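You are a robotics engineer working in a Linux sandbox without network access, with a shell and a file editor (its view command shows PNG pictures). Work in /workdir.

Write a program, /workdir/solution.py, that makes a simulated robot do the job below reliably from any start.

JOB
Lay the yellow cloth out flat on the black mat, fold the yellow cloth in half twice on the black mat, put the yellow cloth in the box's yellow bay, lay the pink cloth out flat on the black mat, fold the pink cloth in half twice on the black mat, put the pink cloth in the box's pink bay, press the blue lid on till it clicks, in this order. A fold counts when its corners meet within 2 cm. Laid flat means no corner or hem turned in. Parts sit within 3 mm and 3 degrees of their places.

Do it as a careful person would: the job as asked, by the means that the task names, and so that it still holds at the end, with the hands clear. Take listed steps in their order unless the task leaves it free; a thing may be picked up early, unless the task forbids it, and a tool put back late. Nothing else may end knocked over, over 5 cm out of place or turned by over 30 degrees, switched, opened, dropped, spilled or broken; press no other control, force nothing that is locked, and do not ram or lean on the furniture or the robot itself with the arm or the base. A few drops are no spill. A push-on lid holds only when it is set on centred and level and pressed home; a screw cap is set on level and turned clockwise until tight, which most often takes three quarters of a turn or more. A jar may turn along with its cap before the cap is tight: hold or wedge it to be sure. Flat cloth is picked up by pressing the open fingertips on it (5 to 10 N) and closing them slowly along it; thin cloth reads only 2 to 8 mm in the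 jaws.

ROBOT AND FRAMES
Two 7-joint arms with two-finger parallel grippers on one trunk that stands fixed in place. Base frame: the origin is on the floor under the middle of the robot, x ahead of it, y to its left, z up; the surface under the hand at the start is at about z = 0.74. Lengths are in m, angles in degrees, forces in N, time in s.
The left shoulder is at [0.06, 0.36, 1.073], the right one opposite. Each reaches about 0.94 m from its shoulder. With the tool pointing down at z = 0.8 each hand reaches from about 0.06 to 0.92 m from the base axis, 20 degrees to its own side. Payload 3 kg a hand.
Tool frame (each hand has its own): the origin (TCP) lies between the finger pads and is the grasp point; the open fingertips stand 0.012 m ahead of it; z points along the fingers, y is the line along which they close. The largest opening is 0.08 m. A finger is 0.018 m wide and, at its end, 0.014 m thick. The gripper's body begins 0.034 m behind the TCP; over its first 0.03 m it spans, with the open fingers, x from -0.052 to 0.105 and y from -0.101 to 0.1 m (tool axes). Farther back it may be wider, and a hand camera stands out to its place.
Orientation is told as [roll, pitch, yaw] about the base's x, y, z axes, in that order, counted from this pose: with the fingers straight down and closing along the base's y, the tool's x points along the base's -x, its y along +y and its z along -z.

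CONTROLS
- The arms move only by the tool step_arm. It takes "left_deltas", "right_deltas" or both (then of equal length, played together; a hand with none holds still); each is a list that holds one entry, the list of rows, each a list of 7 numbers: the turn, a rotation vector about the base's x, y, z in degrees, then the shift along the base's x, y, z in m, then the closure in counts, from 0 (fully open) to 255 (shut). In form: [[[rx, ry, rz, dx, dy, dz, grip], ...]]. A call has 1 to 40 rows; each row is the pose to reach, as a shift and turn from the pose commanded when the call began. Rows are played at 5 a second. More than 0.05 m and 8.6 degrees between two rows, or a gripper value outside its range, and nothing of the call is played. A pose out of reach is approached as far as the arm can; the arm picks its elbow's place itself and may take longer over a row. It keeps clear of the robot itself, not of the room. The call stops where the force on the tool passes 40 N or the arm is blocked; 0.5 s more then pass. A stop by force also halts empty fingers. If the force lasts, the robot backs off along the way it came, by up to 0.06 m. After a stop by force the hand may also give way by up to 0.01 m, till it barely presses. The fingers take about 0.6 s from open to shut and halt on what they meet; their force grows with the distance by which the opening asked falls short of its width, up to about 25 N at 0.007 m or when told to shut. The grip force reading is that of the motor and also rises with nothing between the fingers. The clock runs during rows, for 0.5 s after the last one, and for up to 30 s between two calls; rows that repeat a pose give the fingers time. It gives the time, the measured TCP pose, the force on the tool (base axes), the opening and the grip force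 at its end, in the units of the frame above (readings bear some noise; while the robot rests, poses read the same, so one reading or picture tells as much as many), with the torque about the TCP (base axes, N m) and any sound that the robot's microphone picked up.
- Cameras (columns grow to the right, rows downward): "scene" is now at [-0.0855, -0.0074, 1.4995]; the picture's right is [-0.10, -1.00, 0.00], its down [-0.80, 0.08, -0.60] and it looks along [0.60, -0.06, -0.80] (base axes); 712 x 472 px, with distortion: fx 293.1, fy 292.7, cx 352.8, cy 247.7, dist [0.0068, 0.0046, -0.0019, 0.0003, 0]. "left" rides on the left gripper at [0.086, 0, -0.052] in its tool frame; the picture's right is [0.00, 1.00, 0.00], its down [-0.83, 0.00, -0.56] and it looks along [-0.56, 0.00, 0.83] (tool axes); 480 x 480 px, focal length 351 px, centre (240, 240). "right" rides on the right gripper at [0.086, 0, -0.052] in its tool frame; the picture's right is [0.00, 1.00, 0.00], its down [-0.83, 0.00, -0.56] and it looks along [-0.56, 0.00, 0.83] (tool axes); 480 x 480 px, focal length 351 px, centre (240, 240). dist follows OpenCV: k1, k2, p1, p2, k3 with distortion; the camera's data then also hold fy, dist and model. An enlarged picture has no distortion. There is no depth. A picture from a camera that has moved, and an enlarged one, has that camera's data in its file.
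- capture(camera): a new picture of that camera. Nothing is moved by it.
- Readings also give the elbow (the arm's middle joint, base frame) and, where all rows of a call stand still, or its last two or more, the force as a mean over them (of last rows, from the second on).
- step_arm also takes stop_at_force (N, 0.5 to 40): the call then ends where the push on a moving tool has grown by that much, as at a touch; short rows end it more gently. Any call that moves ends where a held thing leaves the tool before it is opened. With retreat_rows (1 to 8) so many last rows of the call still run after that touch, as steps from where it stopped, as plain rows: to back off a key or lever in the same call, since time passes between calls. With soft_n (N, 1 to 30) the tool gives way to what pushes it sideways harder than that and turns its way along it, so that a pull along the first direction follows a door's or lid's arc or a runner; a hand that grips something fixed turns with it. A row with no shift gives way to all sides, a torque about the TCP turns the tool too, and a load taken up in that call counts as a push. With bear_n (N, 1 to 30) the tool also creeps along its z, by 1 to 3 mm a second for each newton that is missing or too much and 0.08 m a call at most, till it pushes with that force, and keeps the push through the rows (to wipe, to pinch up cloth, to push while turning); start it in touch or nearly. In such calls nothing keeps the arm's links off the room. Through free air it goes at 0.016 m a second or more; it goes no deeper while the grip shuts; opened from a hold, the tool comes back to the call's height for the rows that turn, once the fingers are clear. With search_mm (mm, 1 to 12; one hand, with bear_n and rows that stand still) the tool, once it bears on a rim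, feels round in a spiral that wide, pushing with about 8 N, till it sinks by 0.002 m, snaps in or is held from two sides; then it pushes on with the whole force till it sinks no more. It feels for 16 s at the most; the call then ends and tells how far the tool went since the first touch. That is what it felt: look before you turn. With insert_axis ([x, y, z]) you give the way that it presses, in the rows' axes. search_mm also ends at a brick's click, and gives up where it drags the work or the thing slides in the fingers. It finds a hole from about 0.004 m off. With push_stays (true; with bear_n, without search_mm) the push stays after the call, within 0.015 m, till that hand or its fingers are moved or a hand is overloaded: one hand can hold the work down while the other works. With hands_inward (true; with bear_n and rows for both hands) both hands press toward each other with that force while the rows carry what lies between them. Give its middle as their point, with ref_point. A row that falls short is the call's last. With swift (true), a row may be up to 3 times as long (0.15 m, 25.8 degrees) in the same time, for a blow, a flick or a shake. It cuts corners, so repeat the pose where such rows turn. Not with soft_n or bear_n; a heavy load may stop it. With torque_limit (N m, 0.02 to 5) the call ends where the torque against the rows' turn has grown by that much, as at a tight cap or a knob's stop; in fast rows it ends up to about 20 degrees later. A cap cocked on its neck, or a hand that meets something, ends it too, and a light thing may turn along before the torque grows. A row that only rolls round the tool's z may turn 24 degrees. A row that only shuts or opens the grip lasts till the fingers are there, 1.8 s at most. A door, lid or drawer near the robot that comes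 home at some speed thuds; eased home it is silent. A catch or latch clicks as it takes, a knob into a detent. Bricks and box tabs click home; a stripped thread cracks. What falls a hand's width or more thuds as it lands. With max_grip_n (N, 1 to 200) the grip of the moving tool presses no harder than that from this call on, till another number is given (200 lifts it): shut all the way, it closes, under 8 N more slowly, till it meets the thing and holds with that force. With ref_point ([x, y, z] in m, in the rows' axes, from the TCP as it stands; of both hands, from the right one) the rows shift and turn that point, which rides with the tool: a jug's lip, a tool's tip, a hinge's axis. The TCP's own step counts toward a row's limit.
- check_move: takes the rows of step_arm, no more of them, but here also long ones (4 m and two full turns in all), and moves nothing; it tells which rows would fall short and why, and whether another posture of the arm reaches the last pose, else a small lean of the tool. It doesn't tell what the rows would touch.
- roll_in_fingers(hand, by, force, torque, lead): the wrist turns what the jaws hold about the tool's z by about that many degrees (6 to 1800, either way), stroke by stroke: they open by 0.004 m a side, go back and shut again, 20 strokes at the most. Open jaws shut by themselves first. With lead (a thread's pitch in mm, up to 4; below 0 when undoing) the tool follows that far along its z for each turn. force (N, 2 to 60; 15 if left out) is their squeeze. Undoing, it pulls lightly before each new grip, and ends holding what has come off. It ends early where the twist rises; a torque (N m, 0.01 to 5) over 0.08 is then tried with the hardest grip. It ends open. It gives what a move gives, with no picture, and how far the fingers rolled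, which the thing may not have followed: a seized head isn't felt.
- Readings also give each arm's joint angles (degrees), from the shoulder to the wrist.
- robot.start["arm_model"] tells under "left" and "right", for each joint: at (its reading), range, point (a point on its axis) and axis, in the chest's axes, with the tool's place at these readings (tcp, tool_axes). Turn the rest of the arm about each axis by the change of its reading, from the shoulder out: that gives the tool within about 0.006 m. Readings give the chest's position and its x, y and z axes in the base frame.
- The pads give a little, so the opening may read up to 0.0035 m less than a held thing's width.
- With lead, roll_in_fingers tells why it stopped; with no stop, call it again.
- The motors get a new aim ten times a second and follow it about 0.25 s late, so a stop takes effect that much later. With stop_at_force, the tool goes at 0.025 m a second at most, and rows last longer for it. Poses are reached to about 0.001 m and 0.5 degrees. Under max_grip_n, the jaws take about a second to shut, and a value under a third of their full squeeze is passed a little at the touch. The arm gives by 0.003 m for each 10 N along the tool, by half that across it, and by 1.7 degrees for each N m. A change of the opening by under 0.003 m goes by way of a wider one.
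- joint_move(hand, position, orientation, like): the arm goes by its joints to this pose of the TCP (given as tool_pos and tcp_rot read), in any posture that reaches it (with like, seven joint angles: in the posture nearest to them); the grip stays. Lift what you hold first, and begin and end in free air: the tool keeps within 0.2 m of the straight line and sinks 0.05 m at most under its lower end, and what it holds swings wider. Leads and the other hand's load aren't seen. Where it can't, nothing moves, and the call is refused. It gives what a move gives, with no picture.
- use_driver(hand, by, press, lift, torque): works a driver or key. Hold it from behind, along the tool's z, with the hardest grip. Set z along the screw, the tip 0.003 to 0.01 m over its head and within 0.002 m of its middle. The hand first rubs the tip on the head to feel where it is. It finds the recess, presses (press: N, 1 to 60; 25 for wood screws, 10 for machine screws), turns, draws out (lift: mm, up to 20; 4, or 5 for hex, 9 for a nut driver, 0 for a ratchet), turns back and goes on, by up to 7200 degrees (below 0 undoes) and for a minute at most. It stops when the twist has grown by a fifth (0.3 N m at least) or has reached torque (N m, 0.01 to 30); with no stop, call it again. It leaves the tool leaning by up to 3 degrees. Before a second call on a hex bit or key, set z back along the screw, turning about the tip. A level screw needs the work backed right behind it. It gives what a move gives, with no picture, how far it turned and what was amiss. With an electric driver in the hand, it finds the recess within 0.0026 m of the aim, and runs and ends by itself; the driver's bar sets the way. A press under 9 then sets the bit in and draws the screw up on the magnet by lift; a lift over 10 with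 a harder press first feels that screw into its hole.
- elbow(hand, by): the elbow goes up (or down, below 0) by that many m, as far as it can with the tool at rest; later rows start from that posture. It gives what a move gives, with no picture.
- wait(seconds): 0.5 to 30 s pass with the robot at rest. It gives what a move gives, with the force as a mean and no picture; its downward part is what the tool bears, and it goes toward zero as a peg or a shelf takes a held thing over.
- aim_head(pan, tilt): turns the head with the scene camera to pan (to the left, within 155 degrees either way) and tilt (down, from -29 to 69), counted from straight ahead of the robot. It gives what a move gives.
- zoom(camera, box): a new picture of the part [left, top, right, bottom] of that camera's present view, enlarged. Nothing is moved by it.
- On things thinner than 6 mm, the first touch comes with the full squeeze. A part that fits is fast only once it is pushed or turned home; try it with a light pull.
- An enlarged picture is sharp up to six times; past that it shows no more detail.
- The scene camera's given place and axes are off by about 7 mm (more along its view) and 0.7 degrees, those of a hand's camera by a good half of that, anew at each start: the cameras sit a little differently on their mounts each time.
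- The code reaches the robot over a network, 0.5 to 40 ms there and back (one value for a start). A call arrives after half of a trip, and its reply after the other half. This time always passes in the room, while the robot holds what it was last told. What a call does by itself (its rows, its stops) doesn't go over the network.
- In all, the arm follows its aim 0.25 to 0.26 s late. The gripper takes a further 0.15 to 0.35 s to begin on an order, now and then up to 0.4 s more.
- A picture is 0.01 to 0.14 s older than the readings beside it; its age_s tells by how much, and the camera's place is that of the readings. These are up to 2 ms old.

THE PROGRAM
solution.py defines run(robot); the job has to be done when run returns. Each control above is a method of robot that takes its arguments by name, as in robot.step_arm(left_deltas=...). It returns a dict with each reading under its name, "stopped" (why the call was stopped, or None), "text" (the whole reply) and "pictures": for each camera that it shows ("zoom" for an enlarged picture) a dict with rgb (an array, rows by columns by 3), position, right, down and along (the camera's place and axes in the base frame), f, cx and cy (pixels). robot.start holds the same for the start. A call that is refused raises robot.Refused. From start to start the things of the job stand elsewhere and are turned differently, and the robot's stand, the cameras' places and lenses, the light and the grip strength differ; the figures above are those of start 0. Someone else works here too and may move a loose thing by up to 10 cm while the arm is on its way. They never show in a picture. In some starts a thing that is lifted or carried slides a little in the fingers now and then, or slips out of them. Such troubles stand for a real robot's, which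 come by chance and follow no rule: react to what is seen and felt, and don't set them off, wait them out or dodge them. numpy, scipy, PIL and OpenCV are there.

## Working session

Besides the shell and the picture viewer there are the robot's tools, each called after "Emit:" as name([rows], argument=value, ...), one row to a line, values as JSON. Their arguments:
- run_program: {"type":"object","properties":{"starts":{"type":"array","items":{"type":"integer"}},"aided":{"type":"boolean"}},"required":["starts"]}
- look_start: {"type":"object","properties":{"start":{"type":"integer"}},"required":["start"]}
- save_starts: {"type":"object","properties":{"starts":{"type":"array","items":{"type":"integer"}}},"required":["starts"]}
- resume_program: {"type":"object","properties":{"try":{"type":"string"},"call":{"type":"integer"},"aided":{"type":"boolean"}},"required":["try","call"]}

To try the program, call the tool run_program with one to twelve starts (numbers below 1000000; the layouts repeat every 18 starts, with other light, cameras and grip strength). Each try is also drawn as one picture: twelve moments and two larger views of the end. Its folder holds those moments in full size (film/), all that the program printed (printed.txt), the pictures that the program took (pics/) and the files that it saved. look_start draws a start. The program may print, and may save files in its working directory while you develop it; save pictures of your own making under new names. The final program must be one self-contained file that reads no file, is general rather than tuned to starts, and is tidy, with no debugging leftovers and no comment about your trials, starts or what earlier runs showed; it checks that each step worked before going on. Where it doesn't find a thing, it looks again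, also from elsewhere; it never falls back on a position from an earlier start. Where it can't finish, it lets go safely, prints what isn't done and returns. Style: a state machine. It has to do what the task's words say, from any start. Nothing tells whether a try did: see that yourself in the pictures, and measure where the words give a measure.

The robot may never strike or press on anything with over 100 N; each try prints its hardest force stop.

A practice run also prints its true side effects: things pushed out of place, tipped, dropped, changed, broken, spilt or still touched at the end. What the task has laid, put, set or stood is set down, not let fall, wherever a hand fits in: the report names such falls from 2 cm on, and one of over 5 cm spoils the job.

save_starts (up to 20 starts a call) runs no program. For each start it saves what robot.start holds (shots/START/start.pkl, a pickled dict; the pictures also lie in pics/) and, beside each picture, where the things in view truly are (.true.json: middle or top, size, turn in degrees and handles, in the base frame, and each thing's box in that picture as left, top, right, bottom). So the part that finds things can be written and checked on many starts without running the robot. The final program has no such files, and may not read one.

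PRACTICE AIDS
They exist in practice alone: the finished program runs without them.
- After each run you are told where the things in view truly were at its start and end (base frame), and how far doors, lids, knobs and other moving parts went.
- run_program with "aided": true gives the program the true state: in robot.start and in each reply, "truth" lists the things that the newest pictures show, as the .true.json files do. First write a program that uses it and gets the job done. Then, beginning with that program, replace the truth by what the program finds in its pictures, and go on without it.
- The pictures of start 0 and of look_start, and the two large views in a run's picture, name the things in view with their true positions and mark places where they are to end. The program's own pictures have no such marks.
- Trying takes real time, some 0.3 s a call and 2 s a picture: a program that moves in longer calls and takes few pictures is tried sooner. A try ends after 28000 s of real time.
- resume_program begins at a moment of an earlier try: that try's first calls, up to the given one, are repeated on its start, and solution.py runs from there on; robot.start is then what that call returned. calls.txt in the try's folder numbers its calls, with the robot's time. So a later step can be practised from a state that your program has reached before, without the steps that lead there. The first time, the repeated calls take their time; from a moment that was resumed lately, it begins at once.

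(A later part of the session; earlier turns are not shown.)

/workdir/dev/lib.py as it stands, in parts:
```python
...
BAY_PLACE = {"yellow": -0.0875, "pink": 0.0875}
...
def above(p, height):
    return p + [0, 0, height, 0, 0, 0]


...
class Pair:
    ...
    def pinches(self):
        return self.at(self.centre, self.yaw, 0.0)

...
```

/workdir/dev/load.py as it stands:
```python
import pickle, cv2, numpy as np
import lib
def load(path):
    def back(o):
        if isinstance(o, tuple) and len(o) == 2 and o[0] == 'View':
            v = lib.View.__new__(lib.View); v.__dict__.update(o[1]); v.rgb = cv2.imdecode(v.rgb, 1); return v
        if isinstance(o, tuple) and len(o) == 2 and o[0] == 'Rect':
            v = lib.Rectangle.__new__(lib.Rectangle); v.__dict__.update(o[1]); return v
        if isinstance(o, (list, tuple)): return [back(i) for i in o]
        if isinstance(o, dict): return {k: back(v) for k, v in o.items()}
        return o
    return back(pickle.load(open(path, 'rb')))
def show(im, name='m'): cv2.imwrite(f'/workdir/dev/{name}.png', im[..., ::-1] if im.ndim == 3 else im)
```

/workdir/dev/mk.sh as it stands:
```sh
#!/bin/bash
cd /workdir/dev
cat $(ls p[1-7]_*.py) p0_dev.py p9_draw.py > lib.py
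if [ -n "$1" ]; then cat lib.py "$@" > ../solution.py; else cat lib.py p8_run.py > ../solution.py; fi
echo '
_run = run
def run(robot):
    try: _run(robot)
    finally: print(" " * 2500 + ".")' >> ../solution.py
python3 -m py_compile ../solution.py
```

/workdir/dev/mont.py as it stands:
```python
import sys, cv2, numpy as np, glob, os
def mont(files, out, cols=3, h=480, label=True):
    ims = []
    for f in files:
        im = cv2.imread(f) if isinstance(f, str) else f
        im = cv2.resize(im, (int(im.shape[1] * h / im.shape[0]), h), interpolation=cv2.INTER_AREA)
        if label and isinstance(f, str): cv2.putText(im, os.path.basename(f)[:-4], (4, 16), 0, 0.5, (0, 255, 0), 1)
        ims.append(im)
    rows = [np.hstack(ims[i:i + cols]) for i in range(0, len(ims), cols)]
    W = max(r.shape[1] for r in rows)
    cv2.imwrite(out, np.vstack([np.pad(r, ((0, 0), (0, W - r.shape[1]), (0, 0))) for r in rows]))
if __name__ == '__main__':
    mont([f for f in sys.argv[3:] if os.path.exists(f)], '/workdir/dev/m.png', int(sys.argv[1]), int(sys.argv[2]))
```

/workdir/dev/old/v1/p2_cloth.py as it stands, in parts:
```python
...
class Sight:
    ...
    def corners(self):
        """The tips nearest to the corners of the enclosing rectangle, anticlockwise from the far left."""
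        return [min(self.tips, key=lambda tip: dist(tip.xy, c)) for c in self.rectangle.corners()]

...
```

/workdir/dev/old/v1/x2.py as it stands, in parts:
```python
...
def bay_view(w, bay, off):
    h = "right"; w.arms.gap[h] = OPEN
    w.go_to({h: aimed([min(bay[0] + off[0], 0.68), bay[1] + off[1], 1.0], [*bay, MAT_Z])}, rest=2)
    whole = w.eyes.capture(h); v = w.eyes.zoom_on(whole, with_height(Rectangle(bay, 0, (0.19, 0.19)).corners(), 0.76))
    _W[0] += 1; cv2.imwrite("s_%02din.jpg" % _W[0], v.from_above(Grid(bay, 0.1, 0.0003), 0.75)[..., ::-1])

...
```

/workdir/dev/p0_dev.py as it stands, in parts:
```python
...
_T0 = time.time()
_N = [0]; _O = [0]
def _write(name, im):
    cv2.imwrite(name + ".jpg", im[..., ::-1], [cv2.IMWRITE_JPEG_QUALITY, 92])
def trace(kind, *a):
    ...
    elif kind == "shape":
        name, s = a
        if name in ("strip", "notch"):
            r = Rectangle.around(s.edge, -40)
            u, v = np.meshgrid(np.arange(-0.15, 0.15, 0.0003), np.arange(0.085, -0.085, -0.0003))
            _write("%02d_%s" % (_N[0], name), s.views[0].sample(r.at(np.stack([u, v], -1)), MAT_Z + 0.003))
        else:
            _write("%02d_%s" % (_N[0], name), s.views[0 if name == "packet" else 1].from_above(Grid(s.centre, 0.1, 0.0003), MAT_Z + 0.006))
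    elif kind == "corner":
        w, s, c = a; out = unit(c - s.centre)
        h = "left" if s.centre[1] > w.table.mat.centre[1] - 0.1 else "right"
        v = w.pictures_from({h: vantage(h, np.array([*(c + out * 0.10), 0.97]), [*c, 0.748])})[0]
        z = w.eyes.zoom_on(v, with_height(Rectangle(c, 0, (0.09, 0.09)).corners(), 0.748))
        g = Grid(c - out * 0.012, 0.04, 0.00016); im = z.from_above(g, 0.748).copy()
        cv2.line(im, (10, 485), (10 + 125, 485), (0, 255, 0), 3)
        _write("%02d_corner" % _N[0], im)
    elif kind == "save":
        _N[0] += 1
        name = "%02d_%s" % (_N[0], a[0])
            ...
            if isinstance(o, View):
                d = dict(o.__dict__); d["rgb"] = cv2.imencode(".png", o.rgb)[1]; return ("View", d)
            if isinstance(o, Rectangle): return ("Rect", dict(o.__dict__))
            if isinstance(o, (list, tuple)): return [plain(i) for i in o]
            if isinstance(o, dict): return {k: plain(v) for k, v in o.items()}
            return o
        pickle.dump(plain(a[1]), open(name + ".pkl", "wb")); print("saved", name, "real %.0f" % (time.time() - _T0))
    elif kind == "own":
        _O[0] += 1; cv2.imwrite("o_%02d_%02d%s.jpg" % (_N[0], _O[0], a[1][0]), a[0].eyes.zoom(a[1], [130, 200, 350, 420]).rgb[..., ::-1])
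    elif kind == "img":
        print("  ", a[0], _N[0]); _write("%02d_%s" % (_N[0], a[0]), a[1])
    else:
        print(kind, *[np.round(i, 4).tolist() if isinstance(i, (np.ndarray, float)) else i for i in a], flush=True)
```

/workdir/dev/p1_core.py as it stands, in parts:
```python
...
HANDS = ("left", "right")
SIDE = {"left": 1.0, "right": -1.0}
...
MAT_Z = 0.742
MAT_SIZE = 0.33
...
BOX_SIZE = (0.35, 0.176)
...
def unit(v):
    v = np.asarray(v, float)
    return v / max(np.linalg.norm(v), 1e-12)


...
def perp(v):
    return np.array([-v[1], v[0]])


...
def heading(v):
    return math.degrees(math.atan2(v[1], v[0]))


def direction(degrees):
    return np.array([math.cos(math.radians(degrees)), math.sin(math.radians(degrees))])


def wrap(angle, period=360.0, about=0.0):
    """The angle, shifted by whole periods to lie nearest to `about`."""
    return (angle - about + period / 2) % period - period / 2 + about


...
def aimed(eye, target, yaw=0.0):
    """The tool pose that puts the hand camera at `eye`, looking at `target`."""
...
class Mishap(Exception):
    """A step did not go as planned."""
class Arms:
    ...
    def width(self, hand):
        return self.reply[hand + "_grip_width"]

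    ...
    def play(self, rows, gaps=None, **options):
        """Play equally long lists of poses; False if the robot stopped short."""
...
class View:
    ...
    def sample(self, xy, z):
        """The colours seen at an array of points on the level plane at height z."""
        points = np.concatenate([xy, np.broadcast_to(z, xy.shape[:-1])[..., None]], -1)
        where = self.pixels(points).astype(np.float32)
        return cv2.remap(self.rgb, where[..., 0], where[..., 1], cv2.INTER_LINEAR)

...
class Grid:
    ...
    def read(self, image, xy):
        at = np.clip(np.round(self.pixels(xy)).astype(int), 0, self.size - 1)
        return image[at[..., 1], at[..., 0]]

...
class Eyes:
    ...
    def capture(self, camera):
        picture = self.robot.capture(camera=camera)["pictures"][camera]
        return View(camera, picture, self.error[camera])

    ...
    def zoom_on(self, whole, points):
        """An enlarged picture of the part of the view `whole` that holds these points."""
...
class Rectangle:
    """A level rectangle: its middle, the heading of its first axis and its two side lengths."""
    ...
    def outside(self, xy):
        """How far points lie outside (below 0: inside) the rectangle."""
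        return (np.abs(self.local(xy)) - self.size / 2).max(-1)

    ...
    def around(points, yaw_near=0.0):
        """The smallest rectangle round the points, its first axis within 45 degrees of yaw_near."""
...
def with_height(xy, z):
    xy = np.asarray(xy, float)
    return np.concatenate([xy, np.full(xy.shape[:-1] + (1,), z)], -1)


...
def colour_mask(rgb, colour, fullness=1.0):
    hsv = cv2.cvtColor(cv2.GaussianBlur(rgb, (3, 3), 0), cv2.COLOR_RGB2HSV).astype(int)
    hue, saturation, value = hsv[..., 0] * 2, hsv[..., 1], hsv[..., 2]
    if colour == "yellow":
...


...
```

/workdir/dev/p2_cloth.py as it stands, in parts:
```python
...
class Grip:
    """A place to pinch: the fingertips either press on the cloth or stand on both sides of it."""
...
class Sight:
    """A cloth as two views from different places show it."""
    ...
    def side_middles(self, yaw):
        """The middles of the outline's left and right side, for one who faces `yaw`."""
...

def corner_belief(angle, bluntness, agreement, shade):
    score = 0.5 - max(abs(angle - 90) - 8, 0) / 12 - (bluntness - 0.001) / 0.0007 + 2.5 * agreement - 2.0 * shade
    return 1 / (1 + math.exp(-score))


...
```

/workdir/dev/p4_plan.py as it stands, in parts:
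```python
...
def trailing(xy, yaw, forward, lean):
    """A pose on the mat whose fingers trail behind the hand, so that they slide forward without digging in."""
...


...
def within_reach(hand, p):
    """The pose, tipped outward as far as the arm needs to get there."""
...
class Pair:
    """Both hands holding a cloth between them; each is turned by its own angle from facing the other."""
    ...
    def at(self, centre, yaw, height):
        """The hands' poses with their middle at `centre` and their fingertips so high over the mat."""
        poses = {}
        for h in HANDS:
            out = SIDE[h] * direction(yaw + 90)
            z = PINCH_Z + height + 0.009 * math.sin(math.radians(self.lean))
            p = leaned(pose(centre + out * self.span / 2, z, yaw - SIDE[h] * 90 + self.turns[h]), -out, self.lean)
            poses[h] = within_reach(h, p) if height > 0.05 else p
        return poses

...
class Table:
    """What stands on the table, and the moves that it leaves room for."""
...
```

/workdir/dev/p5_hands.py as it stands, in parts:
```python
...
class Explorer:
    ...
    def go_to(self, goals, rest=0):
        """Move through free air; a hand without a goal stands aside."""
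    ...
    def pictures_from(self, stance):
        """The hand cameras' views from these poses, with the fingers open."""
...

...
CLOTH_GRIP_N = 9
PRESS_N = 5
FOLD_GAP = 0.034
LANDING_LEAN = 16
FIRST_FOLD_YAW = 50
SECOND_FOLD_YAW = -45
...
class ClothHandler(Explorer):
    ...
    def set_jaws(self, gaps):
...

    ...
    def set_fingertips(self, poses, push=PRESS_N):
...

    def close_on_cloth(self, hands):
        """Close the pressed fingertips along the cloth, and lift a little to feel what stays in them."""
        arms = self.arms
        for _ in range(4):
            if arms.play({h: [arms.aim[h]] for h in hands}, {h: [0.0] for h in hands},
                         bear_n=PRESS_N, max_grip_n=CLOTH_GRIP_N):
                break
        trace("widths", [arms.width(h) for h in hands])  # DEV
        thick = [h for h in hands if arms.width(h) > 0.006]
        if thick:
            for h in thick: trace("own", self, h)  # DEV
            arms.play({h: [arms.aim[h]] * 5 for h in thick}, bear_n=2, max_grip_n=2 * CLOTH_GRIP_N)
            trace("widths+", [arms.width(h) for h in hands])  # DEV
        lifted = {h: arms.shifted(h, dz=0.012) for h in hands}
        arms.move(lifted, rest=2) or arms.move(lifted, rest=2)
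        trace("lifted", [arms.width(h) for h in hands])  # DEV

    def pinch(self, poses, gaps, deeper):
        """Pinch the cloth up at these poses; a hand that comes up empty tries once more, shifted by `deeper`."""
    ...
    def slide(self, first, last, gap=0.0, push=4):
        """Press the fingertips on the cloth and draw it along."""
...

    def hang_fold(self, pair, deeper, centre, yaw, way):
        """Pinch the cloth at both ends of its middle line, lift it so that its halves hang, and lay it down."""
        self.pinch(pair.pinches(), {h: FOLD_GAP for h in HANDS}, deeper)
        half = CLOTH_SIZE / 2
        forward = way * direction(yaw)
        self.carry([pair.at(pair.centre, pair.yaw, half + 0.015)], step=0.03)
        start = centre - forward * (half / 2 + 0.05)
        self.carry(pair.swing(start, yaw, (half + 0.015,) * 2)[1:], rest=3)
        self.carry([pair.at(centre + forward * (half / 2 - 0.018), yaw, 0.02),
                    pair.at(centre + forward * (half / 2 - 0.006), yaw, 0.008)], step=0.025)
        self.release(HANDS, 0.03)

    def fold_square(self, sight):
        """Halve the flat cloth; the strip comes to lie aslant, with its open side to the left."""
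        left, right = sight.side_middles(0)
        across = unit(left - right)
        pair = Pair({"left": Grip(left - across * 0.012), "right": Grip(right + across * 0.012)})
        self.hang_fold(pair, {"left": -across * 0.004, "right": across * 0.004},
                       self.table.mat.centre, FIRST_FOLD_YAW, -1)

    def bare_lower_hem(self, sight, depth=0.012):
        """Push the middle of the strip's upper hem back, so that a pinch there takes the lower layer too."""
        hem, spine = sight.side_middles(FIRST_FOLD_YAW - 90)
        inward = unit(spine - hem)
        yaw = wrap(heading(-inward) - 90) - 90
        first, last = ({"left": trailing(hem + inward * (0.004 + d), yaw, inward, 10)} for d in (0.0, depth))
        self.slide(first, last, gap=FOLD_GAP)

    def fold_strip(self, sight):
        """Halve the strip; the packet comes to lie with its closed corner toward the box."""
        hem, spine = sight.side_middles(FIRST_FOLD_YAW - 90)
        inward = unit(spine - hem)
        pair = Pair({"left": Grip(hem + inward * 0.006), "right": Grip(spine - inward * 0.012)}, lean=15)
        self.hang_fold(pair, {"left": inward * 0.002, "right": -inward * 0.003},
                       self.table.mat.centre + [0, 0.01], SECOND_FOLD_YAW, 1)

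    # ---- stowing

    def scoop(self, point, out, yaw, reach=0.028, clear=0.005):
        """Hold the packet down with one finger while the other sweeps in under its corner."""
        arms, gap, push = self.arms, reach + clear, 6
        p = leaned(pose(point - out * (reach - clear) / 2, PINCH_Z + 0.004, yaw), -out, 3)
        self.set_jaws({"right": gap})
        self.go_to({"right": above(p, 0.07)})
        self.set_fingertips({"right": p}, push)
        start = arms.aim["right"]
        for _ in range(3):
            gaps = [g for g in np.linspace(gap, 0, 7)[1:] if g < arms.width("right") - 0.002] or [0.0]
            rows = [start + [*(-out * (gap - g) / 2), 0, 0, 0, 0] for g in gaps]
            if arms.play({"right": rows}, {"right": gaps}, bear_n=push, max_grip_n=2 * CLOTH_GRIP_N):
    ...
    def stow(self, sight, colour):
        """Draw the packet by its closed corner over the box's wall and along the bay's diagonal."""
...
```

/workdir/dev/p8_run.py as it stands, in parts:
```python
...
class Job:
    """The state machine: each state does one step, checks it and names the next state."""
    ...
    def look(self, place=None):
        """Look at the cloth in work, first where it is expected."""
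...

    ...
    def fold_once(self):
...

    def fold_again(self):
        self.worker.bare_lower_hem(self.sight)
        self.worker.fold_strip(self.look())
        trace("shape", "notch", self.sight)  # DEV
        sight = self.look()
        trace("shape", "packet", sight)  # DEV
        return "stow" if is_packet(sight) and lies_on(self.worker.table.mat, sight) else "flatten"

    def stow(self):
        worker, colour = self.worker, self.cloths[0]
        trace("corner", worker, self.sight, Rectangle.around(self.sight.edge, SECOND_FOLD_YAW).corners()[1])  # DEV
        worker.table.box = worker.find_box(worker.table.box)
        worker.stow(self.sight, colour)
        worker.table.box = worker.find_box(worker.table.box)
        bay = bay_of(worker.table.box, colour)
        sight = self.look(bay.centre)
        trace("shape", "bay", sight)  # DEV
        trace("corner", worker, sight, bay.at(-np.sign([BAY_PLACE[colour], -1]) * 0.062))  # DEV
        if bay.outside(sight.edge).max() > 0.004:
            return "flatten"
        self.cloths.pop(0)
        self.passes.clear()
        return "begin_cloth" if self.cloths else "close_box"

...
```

View /workdir/dev/m.png

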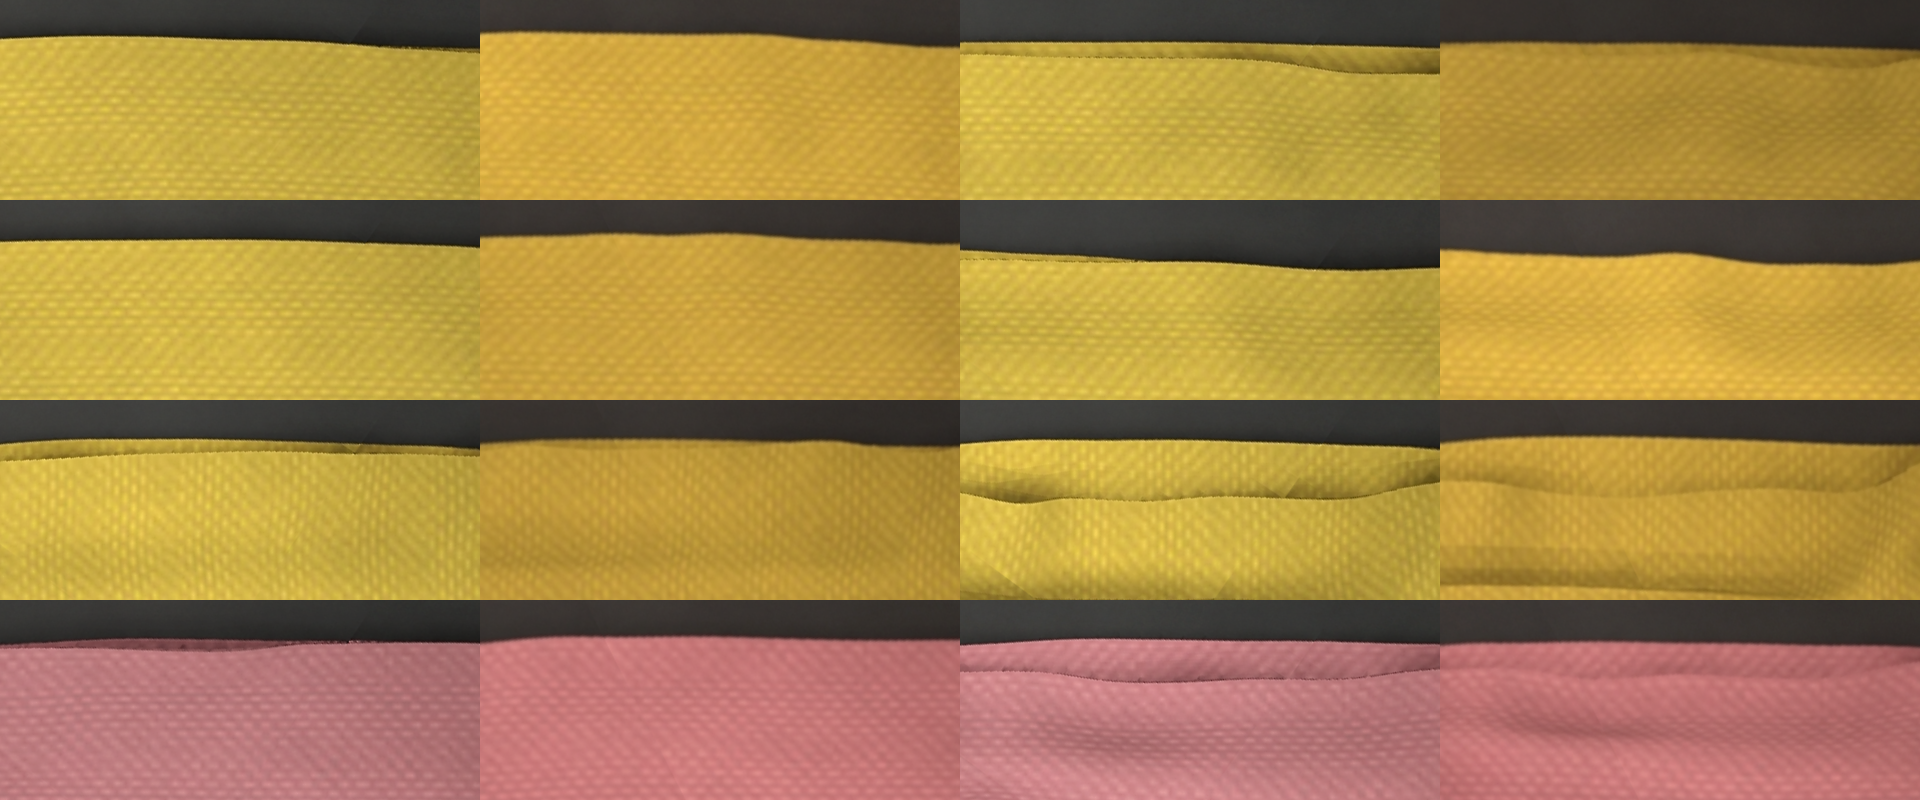

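```bash
cd /workdir/dev; python3 - <<'E'
def sub(f, a, b, n=1):
    s=open(f).read(); assert a in s, (f,a); open(f,'w').write(s.replace(a,b,n))
sub('p2_cloth.py','''def corner_belief(''','''def bared_hem(view, colour, hem, inward):
    """How far a strip's lower layer shows beyond its upper hem near the point `hem`, seen from outside."""
    depths, places = np.arange(-0.012, 0.03, 0.0002), np.arange(-0.04, 0.04, 0.0005)
    rgb = view.sample(hem + places[:, None, None] * perp(inward) + depths[None, :, None] * inward, MAT_Z + 0.002)
    cloth = colour_mask(rgb, colour)
    edge = ndimage.median_filter(np.argmax(ndimage.uniform_filter1d(cloth * 1.0, 5, axis=1) > 0.5, axis=1), 9)
    grey = ndimage.gaussian_filter(np.log(rgb.sum(2) + 10.0), (1.5, 0.8))
    dip = np.roll(grey, -4, 1) - grey - 0.4 * np.maximum(grey - np.roll(grey, 3, 1), 0)
    beyond = np.arange(len(depths)) - edge[:, None]
    gain = np.where((beyond > 6) & (beyond < 125), np.clip(dip, -0.1, 0.15), np.where(beyond >= 0, 0.035, -1.0))
    totals = [gain[0]]
    for row in gain[1:]:
        totals.append(row + np.maximum(totals[-1], ndimage.maximum_filter1d(totals[-1], 3) - 0.03))
    line = [int(np.argmax(totals[-1]))]
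    for total in totals[-2::-1]:
        k = line[-1]
        line.append(max((k, max(k - 1, 0), min(k + 1, len(total) - 1)), key=lambda j: total[j] - 0.03 * (j != k)))
    line = np.array(line[::-1])
    trace("hem", rgb, edge, line, gain[np.arange(len(line)), line].mean())  # DEV
    return (line - edge) * 0.0002, depths[edge]


def corner_belief(''')
sub('p0_dev.py','''    elif kind == "corner":''','''    elif kind == "hem":
        im = a[0].copy(); k = np.arange(0, len(im), 6)
        im[k, a[1][k]] = (0, 255, 0); im[k, a[2][k]] = (0, 0, 255)
        im = cv2.resize(im.transpose(1, 0, 2), None, fx=2.5, fy=1, interpolation=cv2.INTER_NEAREST)
        cv2.putText(im, "%.3f" % a[3], (5, 200), 0, 0.6, (255, 255, 255), 1); _O[0] += 1; _H.append(im)
        if "DEVDIR" not in globals(): _write("%02d_hem%02d" % (_N[0], _O[0]), im)
    elif kind == "corner":''')
sub('p0_dev.py','_N = [0];','_H = []; _N = [0];')
E
./mk.sh; cat > t1.py <<'E'
from load import *; from lib import *; import lib, glob
lib.DEVDIR=1
fs=['../runs/042_start0/%02d_sight.pkl'%n for n in (8,9,21,22,32,33,49,50)]+['../runs/038_start1/%02d_sight.pkl'%n for n in (2,3)]+['../runs/037_start1/%02d_sight.pkl'%n for n in (2,3)]
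import os
for f in fs:
    if not os.path.exists(f): continue
    d=load(f); s=Sight(d['views'],d['colour'])
    hem,spine=s.side_middles(-40)
    b,e=bared_hem(s.views[0],d['colour'],hem,unit(spine-hem)); print(f,(b[[30,80,130]]*1000).round(1))
H=lib._H; H+=[H[0]*0]*(-len(H)%4)
show(np.vstack([np.hstack(H[i:i+4]) for i in range(0,len(H),4)]))
E
python3 t1.py; grep -n ' 14[3-9]\.' ../runs/042_start4/calls.txt | head -3
```

```text
../runs/042_start0/08_sight.pkl [18.  17.8 17.8]
../runs/042_start0/09_sight.pkl [4.  4.2 5.4]
../runs/042_start0/21_sight.pkl [17.6 18.2 17.6]
../runs/042_start0/22_sight.pkl [1.6 1.4 0.6]
../runs/042_start0/32_sight.pkl [3.6 3.  2.4]
../runs/042_start0/33_sight.pkl [15.  14.6 14.2]
../runs/042_start0/49_sight.pkl [2.8 2.  1.2]
../runs/042_start0/50_sight.pkl [10.4 10.6  9.8]
../runs/038_start1/02_sight.pkl [0.6 1.  0.4]
../runs/038_start1/03_sight.pkl [10.  10.4 10.6]
114:114 143.3 s step_arm
115:115 145.2 s step_arm
116:116 148.3 s step_arm
```

View /workdir/dev/m.png

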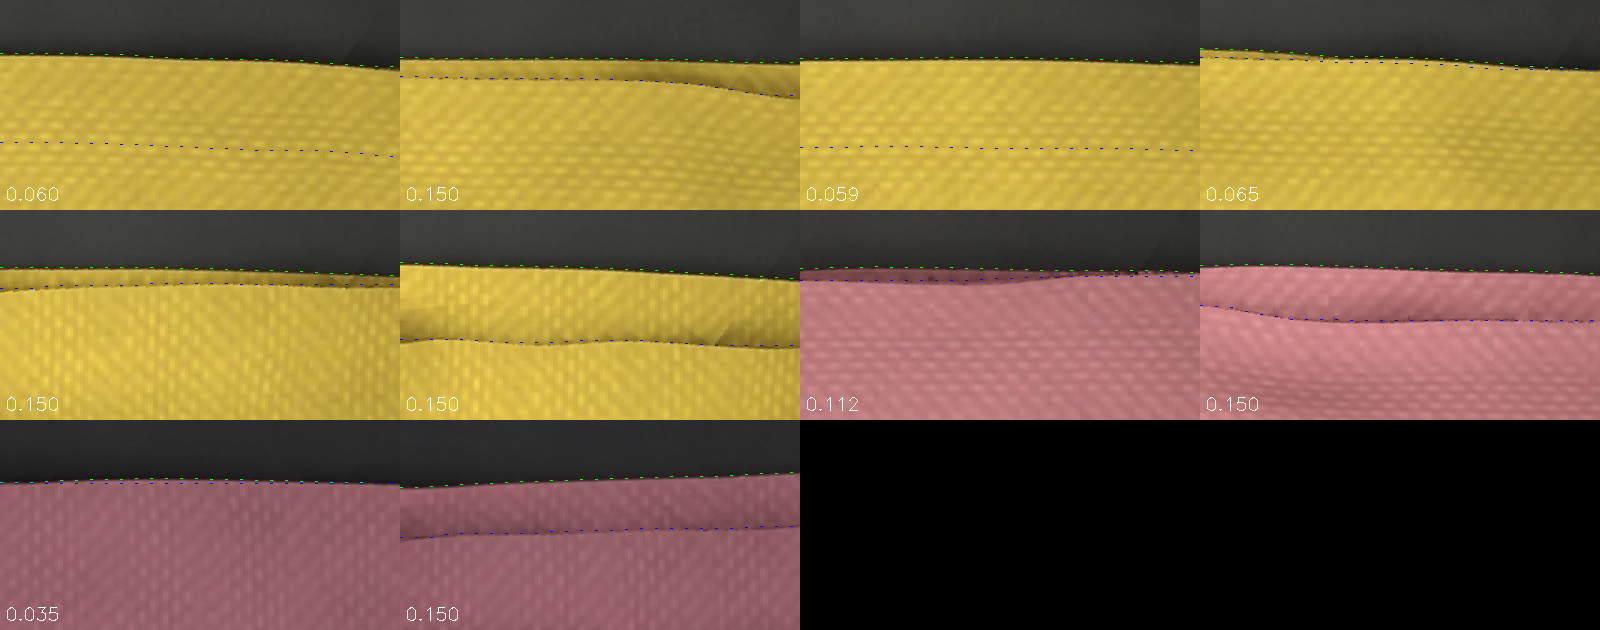

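```bash
cd /workdir/dev; python3 - <<'E'
def sub(f, a, b, n=1):
    s=open(f).read(); assert a in s, (f,a); open(f,'w').write(s.replace(a,b,n))
sub('p2_cloth.py','np.clip(dip, -0.1, 0.15), np.where(beyond >= 0, 0.035, -1.0)','np.clip(dip, -0.1, 0.2), np.where(beyond >= 0, 0.09, -1.0)')
sub('p2_cloth.py','''    """How far a strip's lower layer shows beyond its upper hem near the point `hem`, seen from outside."""''','''    """The middle of a strip's open side near `hem`, and how far the lower layer shows there beyond the upper."""''')
sub('p2_cloth.py','''    return (line - edge) * 0.0002, depths[edge]
''','''    under_fingers = np.abs(np.abs(places) - 0.018) < 0.008
    return hem + inward * depths[edge][under_fingers].mean(), (line - edge)[under_fingers].mean() * 0.0002
''')
sub('p4_plan.py','poses[h] = within_reach(h, p) if height > 0.05 else p','poses[h] = within_reach(h, p) if height > 0 else p')
s=open('p5_hands.py').read()
a=s.index('    def fold_square('); b=s.index('    # ---- stowing')
s=s[:a]+'''    def fold_square(self, sight):
        """Halve the flat cloth; the strip comes to lie aslant, with its open side to the right."""
        left, right = sight.side_middles(0)
        across = unit(left - right)
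        pair = Pair({"left": Grip(left - across * 0.012), "right": Grip(right + across * 0.012)})
        self.hang_fold(pair, {"left": -across * 0.004, "right": across * 0.004},
                       self.table.mat.centre + [-0.005, 0.012], FIRST_FOLD_YAW, 1)

    def bare_lower_hem(self, colour, hem, inward):
        """Shift the middle of the strip's upper hem till a fingertip has just room on the lower layer."""
        yaw, extra = wrap(heading(inward) - 90) + 90, 0.0
        for _ in range(6):
            target = [*hem, MAT_Z]
            stance = {"right": aimed([*(hem - inward * 0.075), MAT_Z + 0.17], target, yaw)}
            whole = self.pictures_from(stance)[0]
            close = self.eyes.zoom_on(whole, with_height(Rectangle(hem, yaw, (0.06, 0.09)).corners(), MAT_Z))
            hem, bared = bared_hem(close, colour, hem, inward)
            trace("bared", bared)  # DEV
            if abs(bared - BARED) < 0.002:
                return hem
            push = BARED - bared + (extra if bared < BARED else 0.0)
            extra += 0.002
            spot = hem + inward * (bared + 0.004)
            first, last = ({"right": trailing(spot + inward * d, yaw, inward, 10)} for d in (0.0, push))
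            self.slide(first, last, gap=FOLD_GAP)
        raise Mishap("the strip's lower hem does not come free")

    def fold_strip(self, sight):
        """Halve the strip; the packet comes to lie with its four corners toward the box."""
        spine, hem = sight.side_middles(FIRST_FOLD_YAW - 90)
        inward = unit(spine - hem)
        hem = self.bare_lower_hem(sight.colour, hem, inward)
        pair = Pair({"left": Grip(spine - inward * 0.012), "right": Grip(hem + inward * 0.006)}, lean=15)
        self.hang_fold(pair, {"left": -inward * 0.003, "right": inward * 0.002},
                       self.table.mat.centre + [0, 0.02], SECOND_FOLD_YAW, -1)

'''+s[b:]
s=s.replace('LANDING_LEAN = 16\n','BARED = 0.008\nLANDING_LEAN = 16\n')
open('p5_hands.py','w').write(s)
sub('p8_run.py','''        self.worker.bare_lower_hem(self.sight)
        self.worker.fold_strip(self.look())
        trace("shape", "notch", self.sight)  # DEV
''','''        self.worker.fold_strip(self.sight)
''')
sub('p8_run.py','SECOND_FOLD_YAW).corners()[1])','SECOND_FOLD_YAW).corners()[3])')
sub('p8_run.py','bay.at(-np.sign([BAY_PLACE[colour], -1]) * 0.062)','bay.at(np.sign([BAY_PLACE[colour], -1]) * 0.06)')
sub('p0_dev.py','''h = "left" if s.centre[1] > w.table.mat.centre[1] - 0.1 else "right"''','''h = "right"''')
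E
cat > xt.py <<'E'

S1 = {'error': {'scene': [0.00363, -0.00203, -0.00473, 0.00492, -0.01028, -0.00313], 'left': [0.00041, 0.00279, 0.00433, -0.00357, -0.00256, 0.0067], 'right': [-0.00196, 0.0035, -0.00182, -0.00126, 0.0037, -0.00985]}, 'mat': [0.544, 0.0705, 0.31], 'box': [0.555, -0.205, 0.0]}
E
grep -h RESTORE ../runs/042_start0/printed.txt | sed 's/RESTORE/S0 =/' >> xt.py; grep -h RESTORE ../runs/042_start4/printed.txt | sed 's/RESTORE/S4 =/' >> xt.py
cat >> xt.py <<'E'
_W = [0]
def resume(robot, state, cloths):
    job = Job(robot); w = job.worker
    w.eyes.error = {k: np.array(v) for k, v in state["error"].items()}
    w.table = Table(Rectangle(state["mat"][:2], state["mat"][2], (MAT_SIZE, MAT_SIZE)), Rectangle(state["box"][:2], state["box"][2], BOX_SIZE))
    job.cloths = list(cloths)
    return job, w
def own(w, h, n=""):
    _W[0] += 1; _write("%02d_w%02d%s" % (_N[0], _W[0], n), w.eyes.capture(h).rgb)
def near_view(w, target, z=0.76, half=0.1):
    if not hasattr(w, "scene"): w.scene = w.eyes.capture("scene")
    _W[0] += 1; _write("%02d_w%02d" % (_N[0], _W[0]), w.eyes.zoom_on(w.scene, with_height(Rectangle(target, 0, (2 * half, 2 * half)).corners(), z)).rgb)
E
cat > e30.py <<'E'
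def run(robot):
    job, w = resume(robot, S1, ["pink"])
    job.look(); print(job.fold_once()); print(job.fold_again()); print(job.stow())
E
cat > last.sh <<'E'
#!/bin/bash
# last.sh cols h [dir]: log + montage of the jpg pictures of the newest run
d=${3:-$(ls -d ../runs/* | tail -1)}; echo $d; ./log.sh $d
python3 mont.py ${1:-5} ${2:-380} $(ls -tr $d/*.jpg | grep -v '/o_' | sort -s -t/ -k4,4.2n)
E
cat > log.sh <<'E'
#!/bin/bash
grep -v '^   \. \|^saved\|RESTORE\|^ *\.$\|^ *$\|^spot\|^calib\|^outline\|^span' $1/printed.txt | sed 's/STATE flatten/F/; s/STATE //; s/area //; s/flat? stray, sides, skew/f?/' | cut -c1-${2:-110} | tr '\n' ';' | tr -s ' ' | cut -c1-6000; echo
grep 'STOP\|out of reach' $1/printed.txt | grep -v 'as much as\|has grown' | sed 's/the readings are.*//; s/approached as far as the arm can//' | cut -c1-300 | head -6
E
./mk.sh p8_run.py xt.py e30.py
```

```text
(no output)
```

Emit:
resume_program(try="031_start1", call=231)

```text
start 1: the program ran to its end; ended at 388 s after 105 calls; force stops 0; side effects: none; picture: runs/043_start1/film.png
truly, at the start (base frame, m): yellow cloth middle [0.449, 0.402, 0.761]; black mat top [0.545, 0.07, 0.742], turned -90.0 degrees; box's yellow bay top [0.467, -0.205, 0.744], turned -90.0 degrees; pink cloth middle [0.72, 0.404, 0.755]; box's pink bay top [0.642, -0.205, 0.744], turned -90.0 degrees; blue lid middle [0.555, -0.412, 0.757], turned -93.0 degrees; grey wipe box middle [0.555, -0.205, 0.76], turned -90.0 degrees; folded work t-shirt middle [0.575, 0.728, 0.769], turned -89.0 degrees; folded work t-shirt middle [0.571, 0.718, 0.749], turned -91.0 degrees
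truly, at the end (base frame, m): yellow cloth middle [0.449, 0.402, 0.761]; black mat top [0.545, 0.07, 0.742], turned -90.0 degrees; box's yellow bay top [0.467, -0.205, 0.744], turned -90.0 degrees; pink cloth middle [0.659, -0.178, 0.757]; box's pink bay top [0.642, -0.205, 0.744], turned -90.0 degrees; blue lid middle [0.555, -0.412, 0.757], turned -93.0 degrees; grey wipe box middle [0.555, -0.205, 0.76], turned -90.0 degrees; dimmer board middle [0.665, -0.695, 0.764], turned -86.0 degrees; folded work t-shirt middle [0.575, 0.728, 0.769], turned -89.0 degrees; folded work t-shirt middle [0.571, 0.718, 0.749], turned -91.0 degrees
                                                                                                                                                                                                                                                                                                                                                                                                                                                                                                                                                                                                                                                                                                                                                                                                                                                                                                                                                                                                                                                                                                                                                                                                                                                                                                                                                                                                                                                                                                                                                                                                                                                                                                                                                                                                                         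                                                                                                                                                                                                                                                                                                                                                                                                                                                                                                                                                                                                                                                                                                                                                                         .
```

```bash
cd /workdir/dev; ./last.sh 4 400
```

```text
../runs/043_start1
 0.0646 [0.2579 0.2556] yaw 1 fill 0.980 at [0.562 0.068];widths [0.0029, 0.0026];lifted [0.0029, 0.0026]; 0.0322 [0.2587 0.1273] yaw -40 fill 0.979 at [0.541 0.087];fold_again;bared 0.0034;bared 0.0062;widths [0.0028, 0.0002];lifted [0.0028, 0.0002];widths [0.0028];lifted [0.0028]; 0.0192 [0.1652 0.1602] yaw 38 fill 0.724 at [0.561 0.098];flatten;scooped 0.0035; 0.0253 [0.1781 0.1945] yaw 0 fill 0.731 at [ 0.656 -0.182];flatten;

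   . t=324.6 r83 L [0.571, 0.126, 0.768] [0, -15, -130] F[0, 0, 0] w0.0028 g11 R [0.506, 0.046, 0.769] [0, -15, 50] F[0, 0, -1] w0.0002 g0   right hand out of reach, : row 1 (row 1: the arm would meet the other arm; short by 0.024 m and 0.0 degrees)
   . t=326.5 r86 L [0.571, 0.126, 0.768] [0, -15, -130] F[1, -1, 0] w0.0028 g11 R [0.506, 0.046, 0.769] [0, -15, 50] F[0, 0, 0] w0.0423 g0   right hand out of reach, : row 1 (row 1: the arm would meet the other arm; short by 0.011 m and 0.0 degrees)
   . t=333.8 r99 L [0.571, 0.126, 0.768] [0, -15, -130] F[0, 0, 0] w0.0028 g11 R [0.509, 0.049, 0.758] [0, -15, 50] F[1, -1, 6] w0.0028 g14   right hand out of reach, : row 1 (row 1: the arm would meet the other arm; short by 0.011 m and 0.0 degrees)
   . t=334.5 r100 L [0.571, 0.126, 0.768] [0, -15, -130] F[0, 0, -1] w0.0028 g10 R [0.509, 0.049, 0.758] [0, -15, 50] F[0, -1, 6] w0.0028 g14   right hand out of reach, : row 1 (row 1: the arm would meet the other arm; short by 0.013 m and 0.0 degrees)
```

View /workdir/dev/m.png

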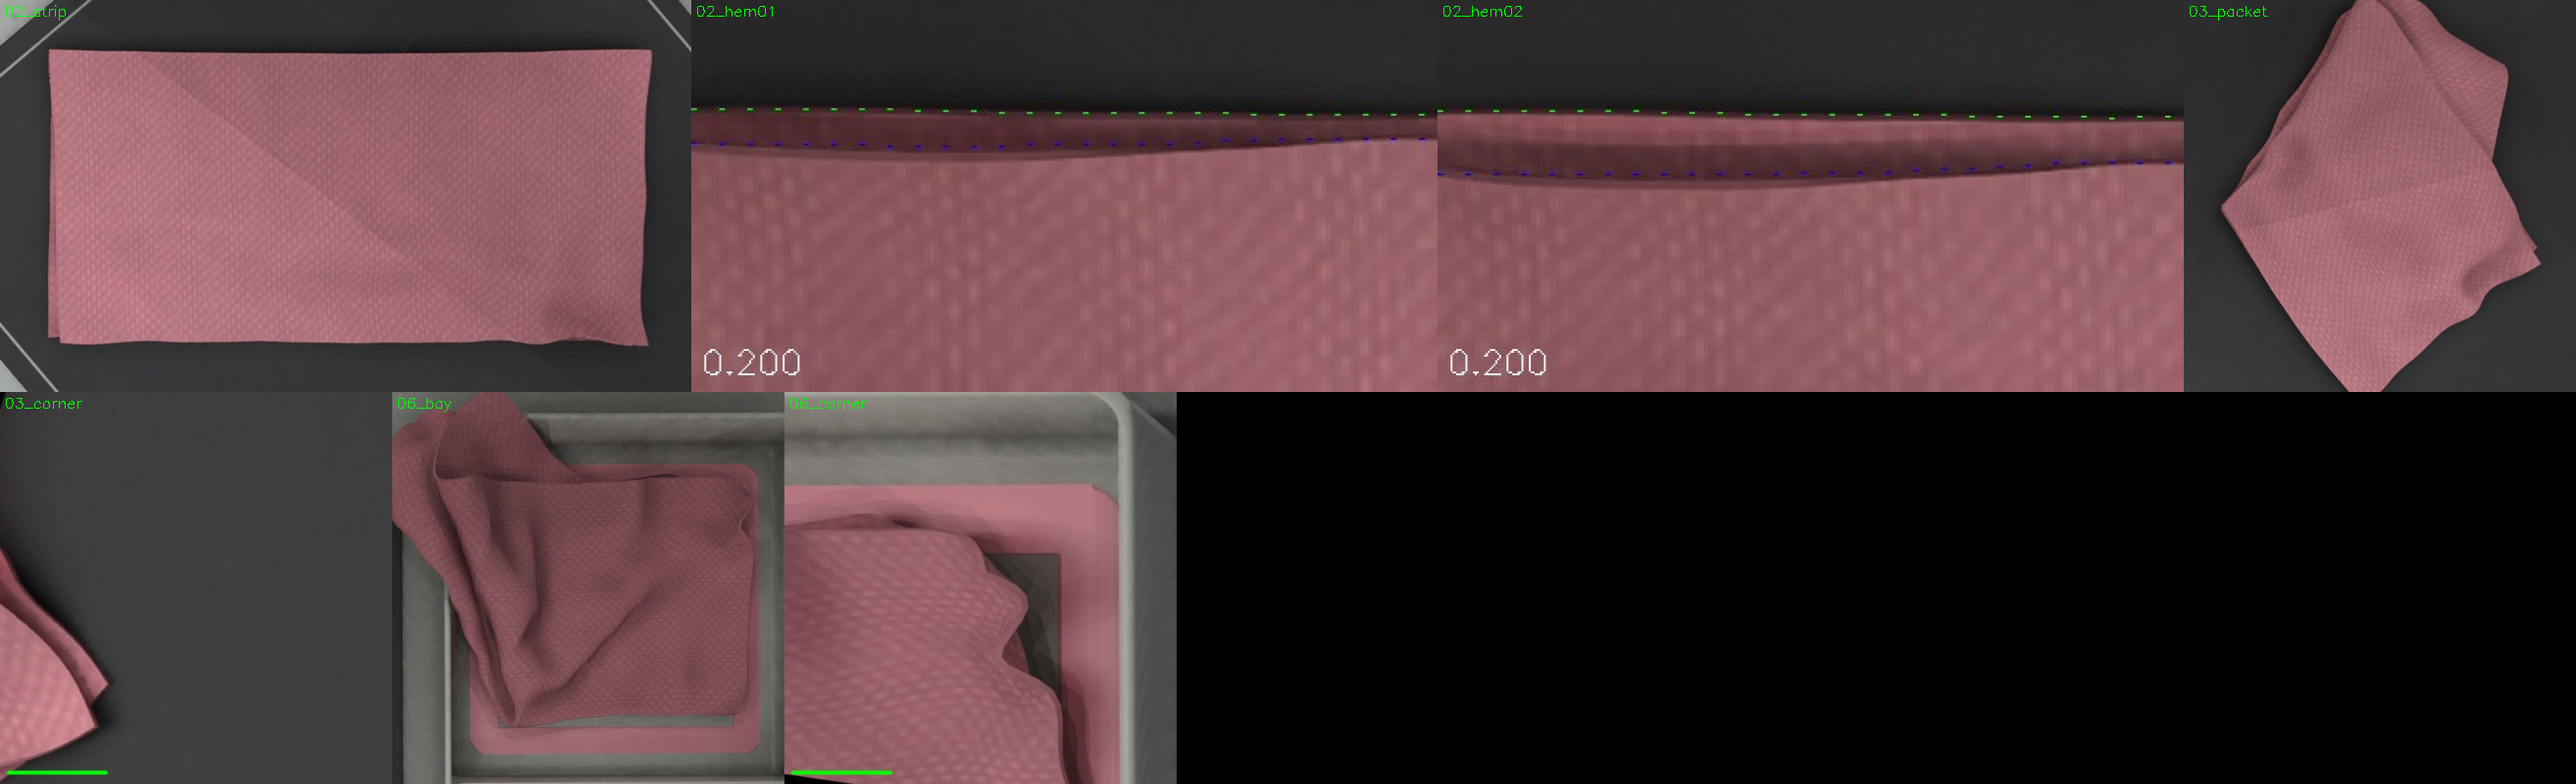

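```bash
cd /workdir/dev; python3 - <<'E'
def sub(f, a, b, n=1):
    s=open(f).read(); assert a in s, (f,a); open(f,'w').write(s.replace(a,b,n))
sub('p5_hands.py','hem - inward * 0.075), MAT_Z + 0.17]','hem - inward * 0.04), MAT_Z + 0.17]')
sub('p5_hands.py','BARED = 0.008','BARED = 0.0105')
sub('p5_hands.py','if abs(bared - BARED) < 0.002:','if abs(bared - BARED) < 0.0016:')
sub('p5_hands.py','Grip(hem + inward * 0.006)}, lean=15)','Grip(hem + inward * 0.008)}, lean=18)')
sub('p5_hands.py','''    def hang_fold(self, pair, deeper, centre, yaw, way):
        """Pinch the cloth at both ends of its middle line, lift it so that its halves hang, and lay it down."""
        self.pinch(pair.pinches(), {h: FOLD_GAP for h in HANDS}, deeper)
''','''    def pinch_up_ridge(self, pair):
        """Pinch at both ends of a line; where a pinch is empty or jammed, smooth both out and try beside it."""
        arms = self.arms
        for inward, along in ((0.0, 0.0), (0.002, 0.002), (0.003, -0.002)):
            ahead = direction(pair.yaw)
            poses = {h: p + [*(along * ahead - SIDE[h] * inward * perp(ahead)), 0, 0, 0, 0]
                     for h, p in pair.pinches().items()}
            self.set_jaws({h: FOLD_GAP for h in HANDS})
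            self.go_to({h: above(p, 0.075) for h, p in poses.items()})
            self.set_fingertips(poses)
            self.work_jaws(HANDS, 0.0)
            trace("ridge", [arms.width(h) for h in HANDS]); trace("own", self, "right")  # DEV
            if all(0.001 < arms.width(h) < 0.008 for h in HANDS):
                return
            self.work_jaws(HANDS, FOLD_GAP)
        raise Mishap("the cloth's middle could not be pinched up")

    def hang_fold(self, pair, centre, yaw, way):
        """Pinch the cloth at both ends of its middle line, lift it so that its halves hang, and lay it down."""
        self.pinch_up_ridge(pair)
''')
sub('p5_hands.py','''        self.hang_fold(pair, {"left": -across * 0.004, "right": across * 0.004},
                       self.table''','''        self.hang_fold(pair, self.table''')
sub('p5_hands.py','''        self.hang_fold(pair, {"left": -inward * 0.003, "right": inward * 0.002},
                       self.table''','''        self.hang_fold(pair, self.table''')
sub('p5_hands.py','''    def close_on_cloth(self, hands):
        """Close the pressed fingertips along the cloth, and lift a little to feel what stays in them."""
        arms = self.arms
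        for _ in range(4):
            if arms.play({h: [arms.aim[h]] for h in hands}, {h: [0.0] for h in hands},
                         bear_n=PRESS_N, max_grip_n=CLOTH_GRIP_N):
                break
''','''    def work_jaws(self, hands, gap):
        """Close or open the fingers while their tips press on the cloth."""
        arms = self.arms
        for _ in range(4):
            if arms.play({h: [arms.aim[h]] for h in hands}, {h: [gap] for h in hands},
                         bear_n=PRESS_N, max_grip_n=CLOTH_GRIP_N):
                break

    def close_on_cloth(self, hands):
        """Close the pressed fingertips along the cloth, and lift a little to feel what stays in them."""
        arms = self.arms
        self.work_jaws(hands, 0.0)
''')
sub('p5_hands.py','''            for h in thick: trace("own", self, h)  # DEV
''','')
sub('p0_dev.py','"o_%02d_%02d%s.jpg"','"%02d_own%02d%s.jpg"')
E
cat > e30.py <<'E'
def run(robot):
    job, w = resume(robot, S1, ["pink"])
    job.look(); print(job.fold_again())
    trace("corner", w, job.sight, Rectangle.around(job.sight.edge, SECOND_FOLD_YAW).corners()[3])
E
./mk.sh p8_run.py xt.py e30.py; sed -n '231,275p' ../runs/043_start1/calls.txt | tr '\n' ';'
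```

```text
231 267.0 s step_arm;232 267.0 s capture;233 267.0 s capture;234 267.2 s zoom;235 267.2 s zoom;236 267.3 s zoom;237 267.4 s zoom;238 267.5 s zoom;239 267.6 s zoom;240 267.6 s zoom;241 267.7 s zoom;242 274.3 s step_arm;243 276.2 s step_arm;244 277.5 s step_arm;245 278.6 s step_arm;246 279.8 s step_arm;247 282.9 s step_arm;248 284.0 s step_arm;249 285.5 s step_arm;250 288.4 s step_arm;251 290.9 s step_arm;252 292.2 s step_arm;253 293.4 s step_arm;254 296.7 s step_arm;255 296.7 s capture;256 296.7 s capture;257 296.8 s zoom;258 296.9 s zoom;259 296.9 s zoom;260 297.0 s zoom;261 297.1 s zoom;262 297.2 s zoom;263 297.2 s zoom;264 297.3 s zoom;265 303.1 s step_arm;266 303.1 s capture;267 303.1 s zoom;268 304.7 s step_arm;269 305.6 s step_arm;270 306.7 s step_arm;271 307.8 s step_arm;272 308.5 s step_arm;273 309.6 s step_arm;274 311.2 s step_arm;275 311.2 s capture;
```

Emit:
resume_program(try="043_start1", call=254)

```text
start 1: the program ran to its end; ended at 348 s after 53 calls; force stops 0; side effects: none; picture: runs/044_start1/film.png
truly, at the start (base frame, m): yellow cloth middle [0.449, 0.402, 0.761]; black mat top [0.545, 0.07, 0.742], turned -90.0 degrees; box's yellow bay top [0.467, -0.205, 0.744], turned -90.0 degrees; pink cloth middle [0.72, 0.404, 0.755]; box's pink bay top [0.642, -0.205, 0.744], turned -90.0 degrees; blue lid middle [0.555, -0.412, 0.757], turned -93.0 degrees; grey wipe box middle [0.555, -0.205, 0.76], turned -90.0 degrees; folded work t-shirt middle [0.575, 0.728, 0.769], turned -89.0 degrees; folded work t-shirt middle [0.571, 0.718, 0.749], turned -91.0 degrees
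truly, at the end (base frame, m): yellow cloth middle [0.449, 0.402, 0.761]; black mat top [0.545, 0.07, 0.742], turned -90.0 degrees; box's yellow bay top [0.467, -0.205, 0.744], turned -90.0 degrees; pink cloth middle [0.541, 0.094, 0.75]; box's pink bay top [0.642, -0.205, 0.744], turned -90.0 degrees; blue lid middle [0.555, -0.412, 0.757], turned -93.0 degrees; grey wipe box middle [0.555, -0.205, 0.76], turned -90.0 degrees; folded work t-shirt middle [0.575, 0.728, 0.769], turned -89.0 degrees; folded work t-shirt middle [0.571, 0.718, 0.749], turned -91.0 degrees
                                                                                                                                                                                                                                                                                                                                                                                                                                                                                                                                                                                                                                                                                                                                                                                                                                                                                                                                                                                                                                                                                                                                                                                                                                                                                                                                                                                                                                                                                                                                                                                                                                                                                                                                                                                                                                                                                             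                                                                                                                                                                                                                                                                                                                                                                                                                                                                                                                                                                                                                                                                                                     .
```

```bash
cd /workdir/dev; ./last.sh 4 300
```

```text
../runs/044_start1
 0.0324 [0.2591 0.1271] yaw -40 fill 0.983 at [0.542 0.087];bared 0.0021;bared 0.0075;bared 0.0115;ridge [0.0026, 0.0022]; 0.0154 [0.127 0.1339] yaw -45 fill 0.904 at [0.539 0.095];stow;
```

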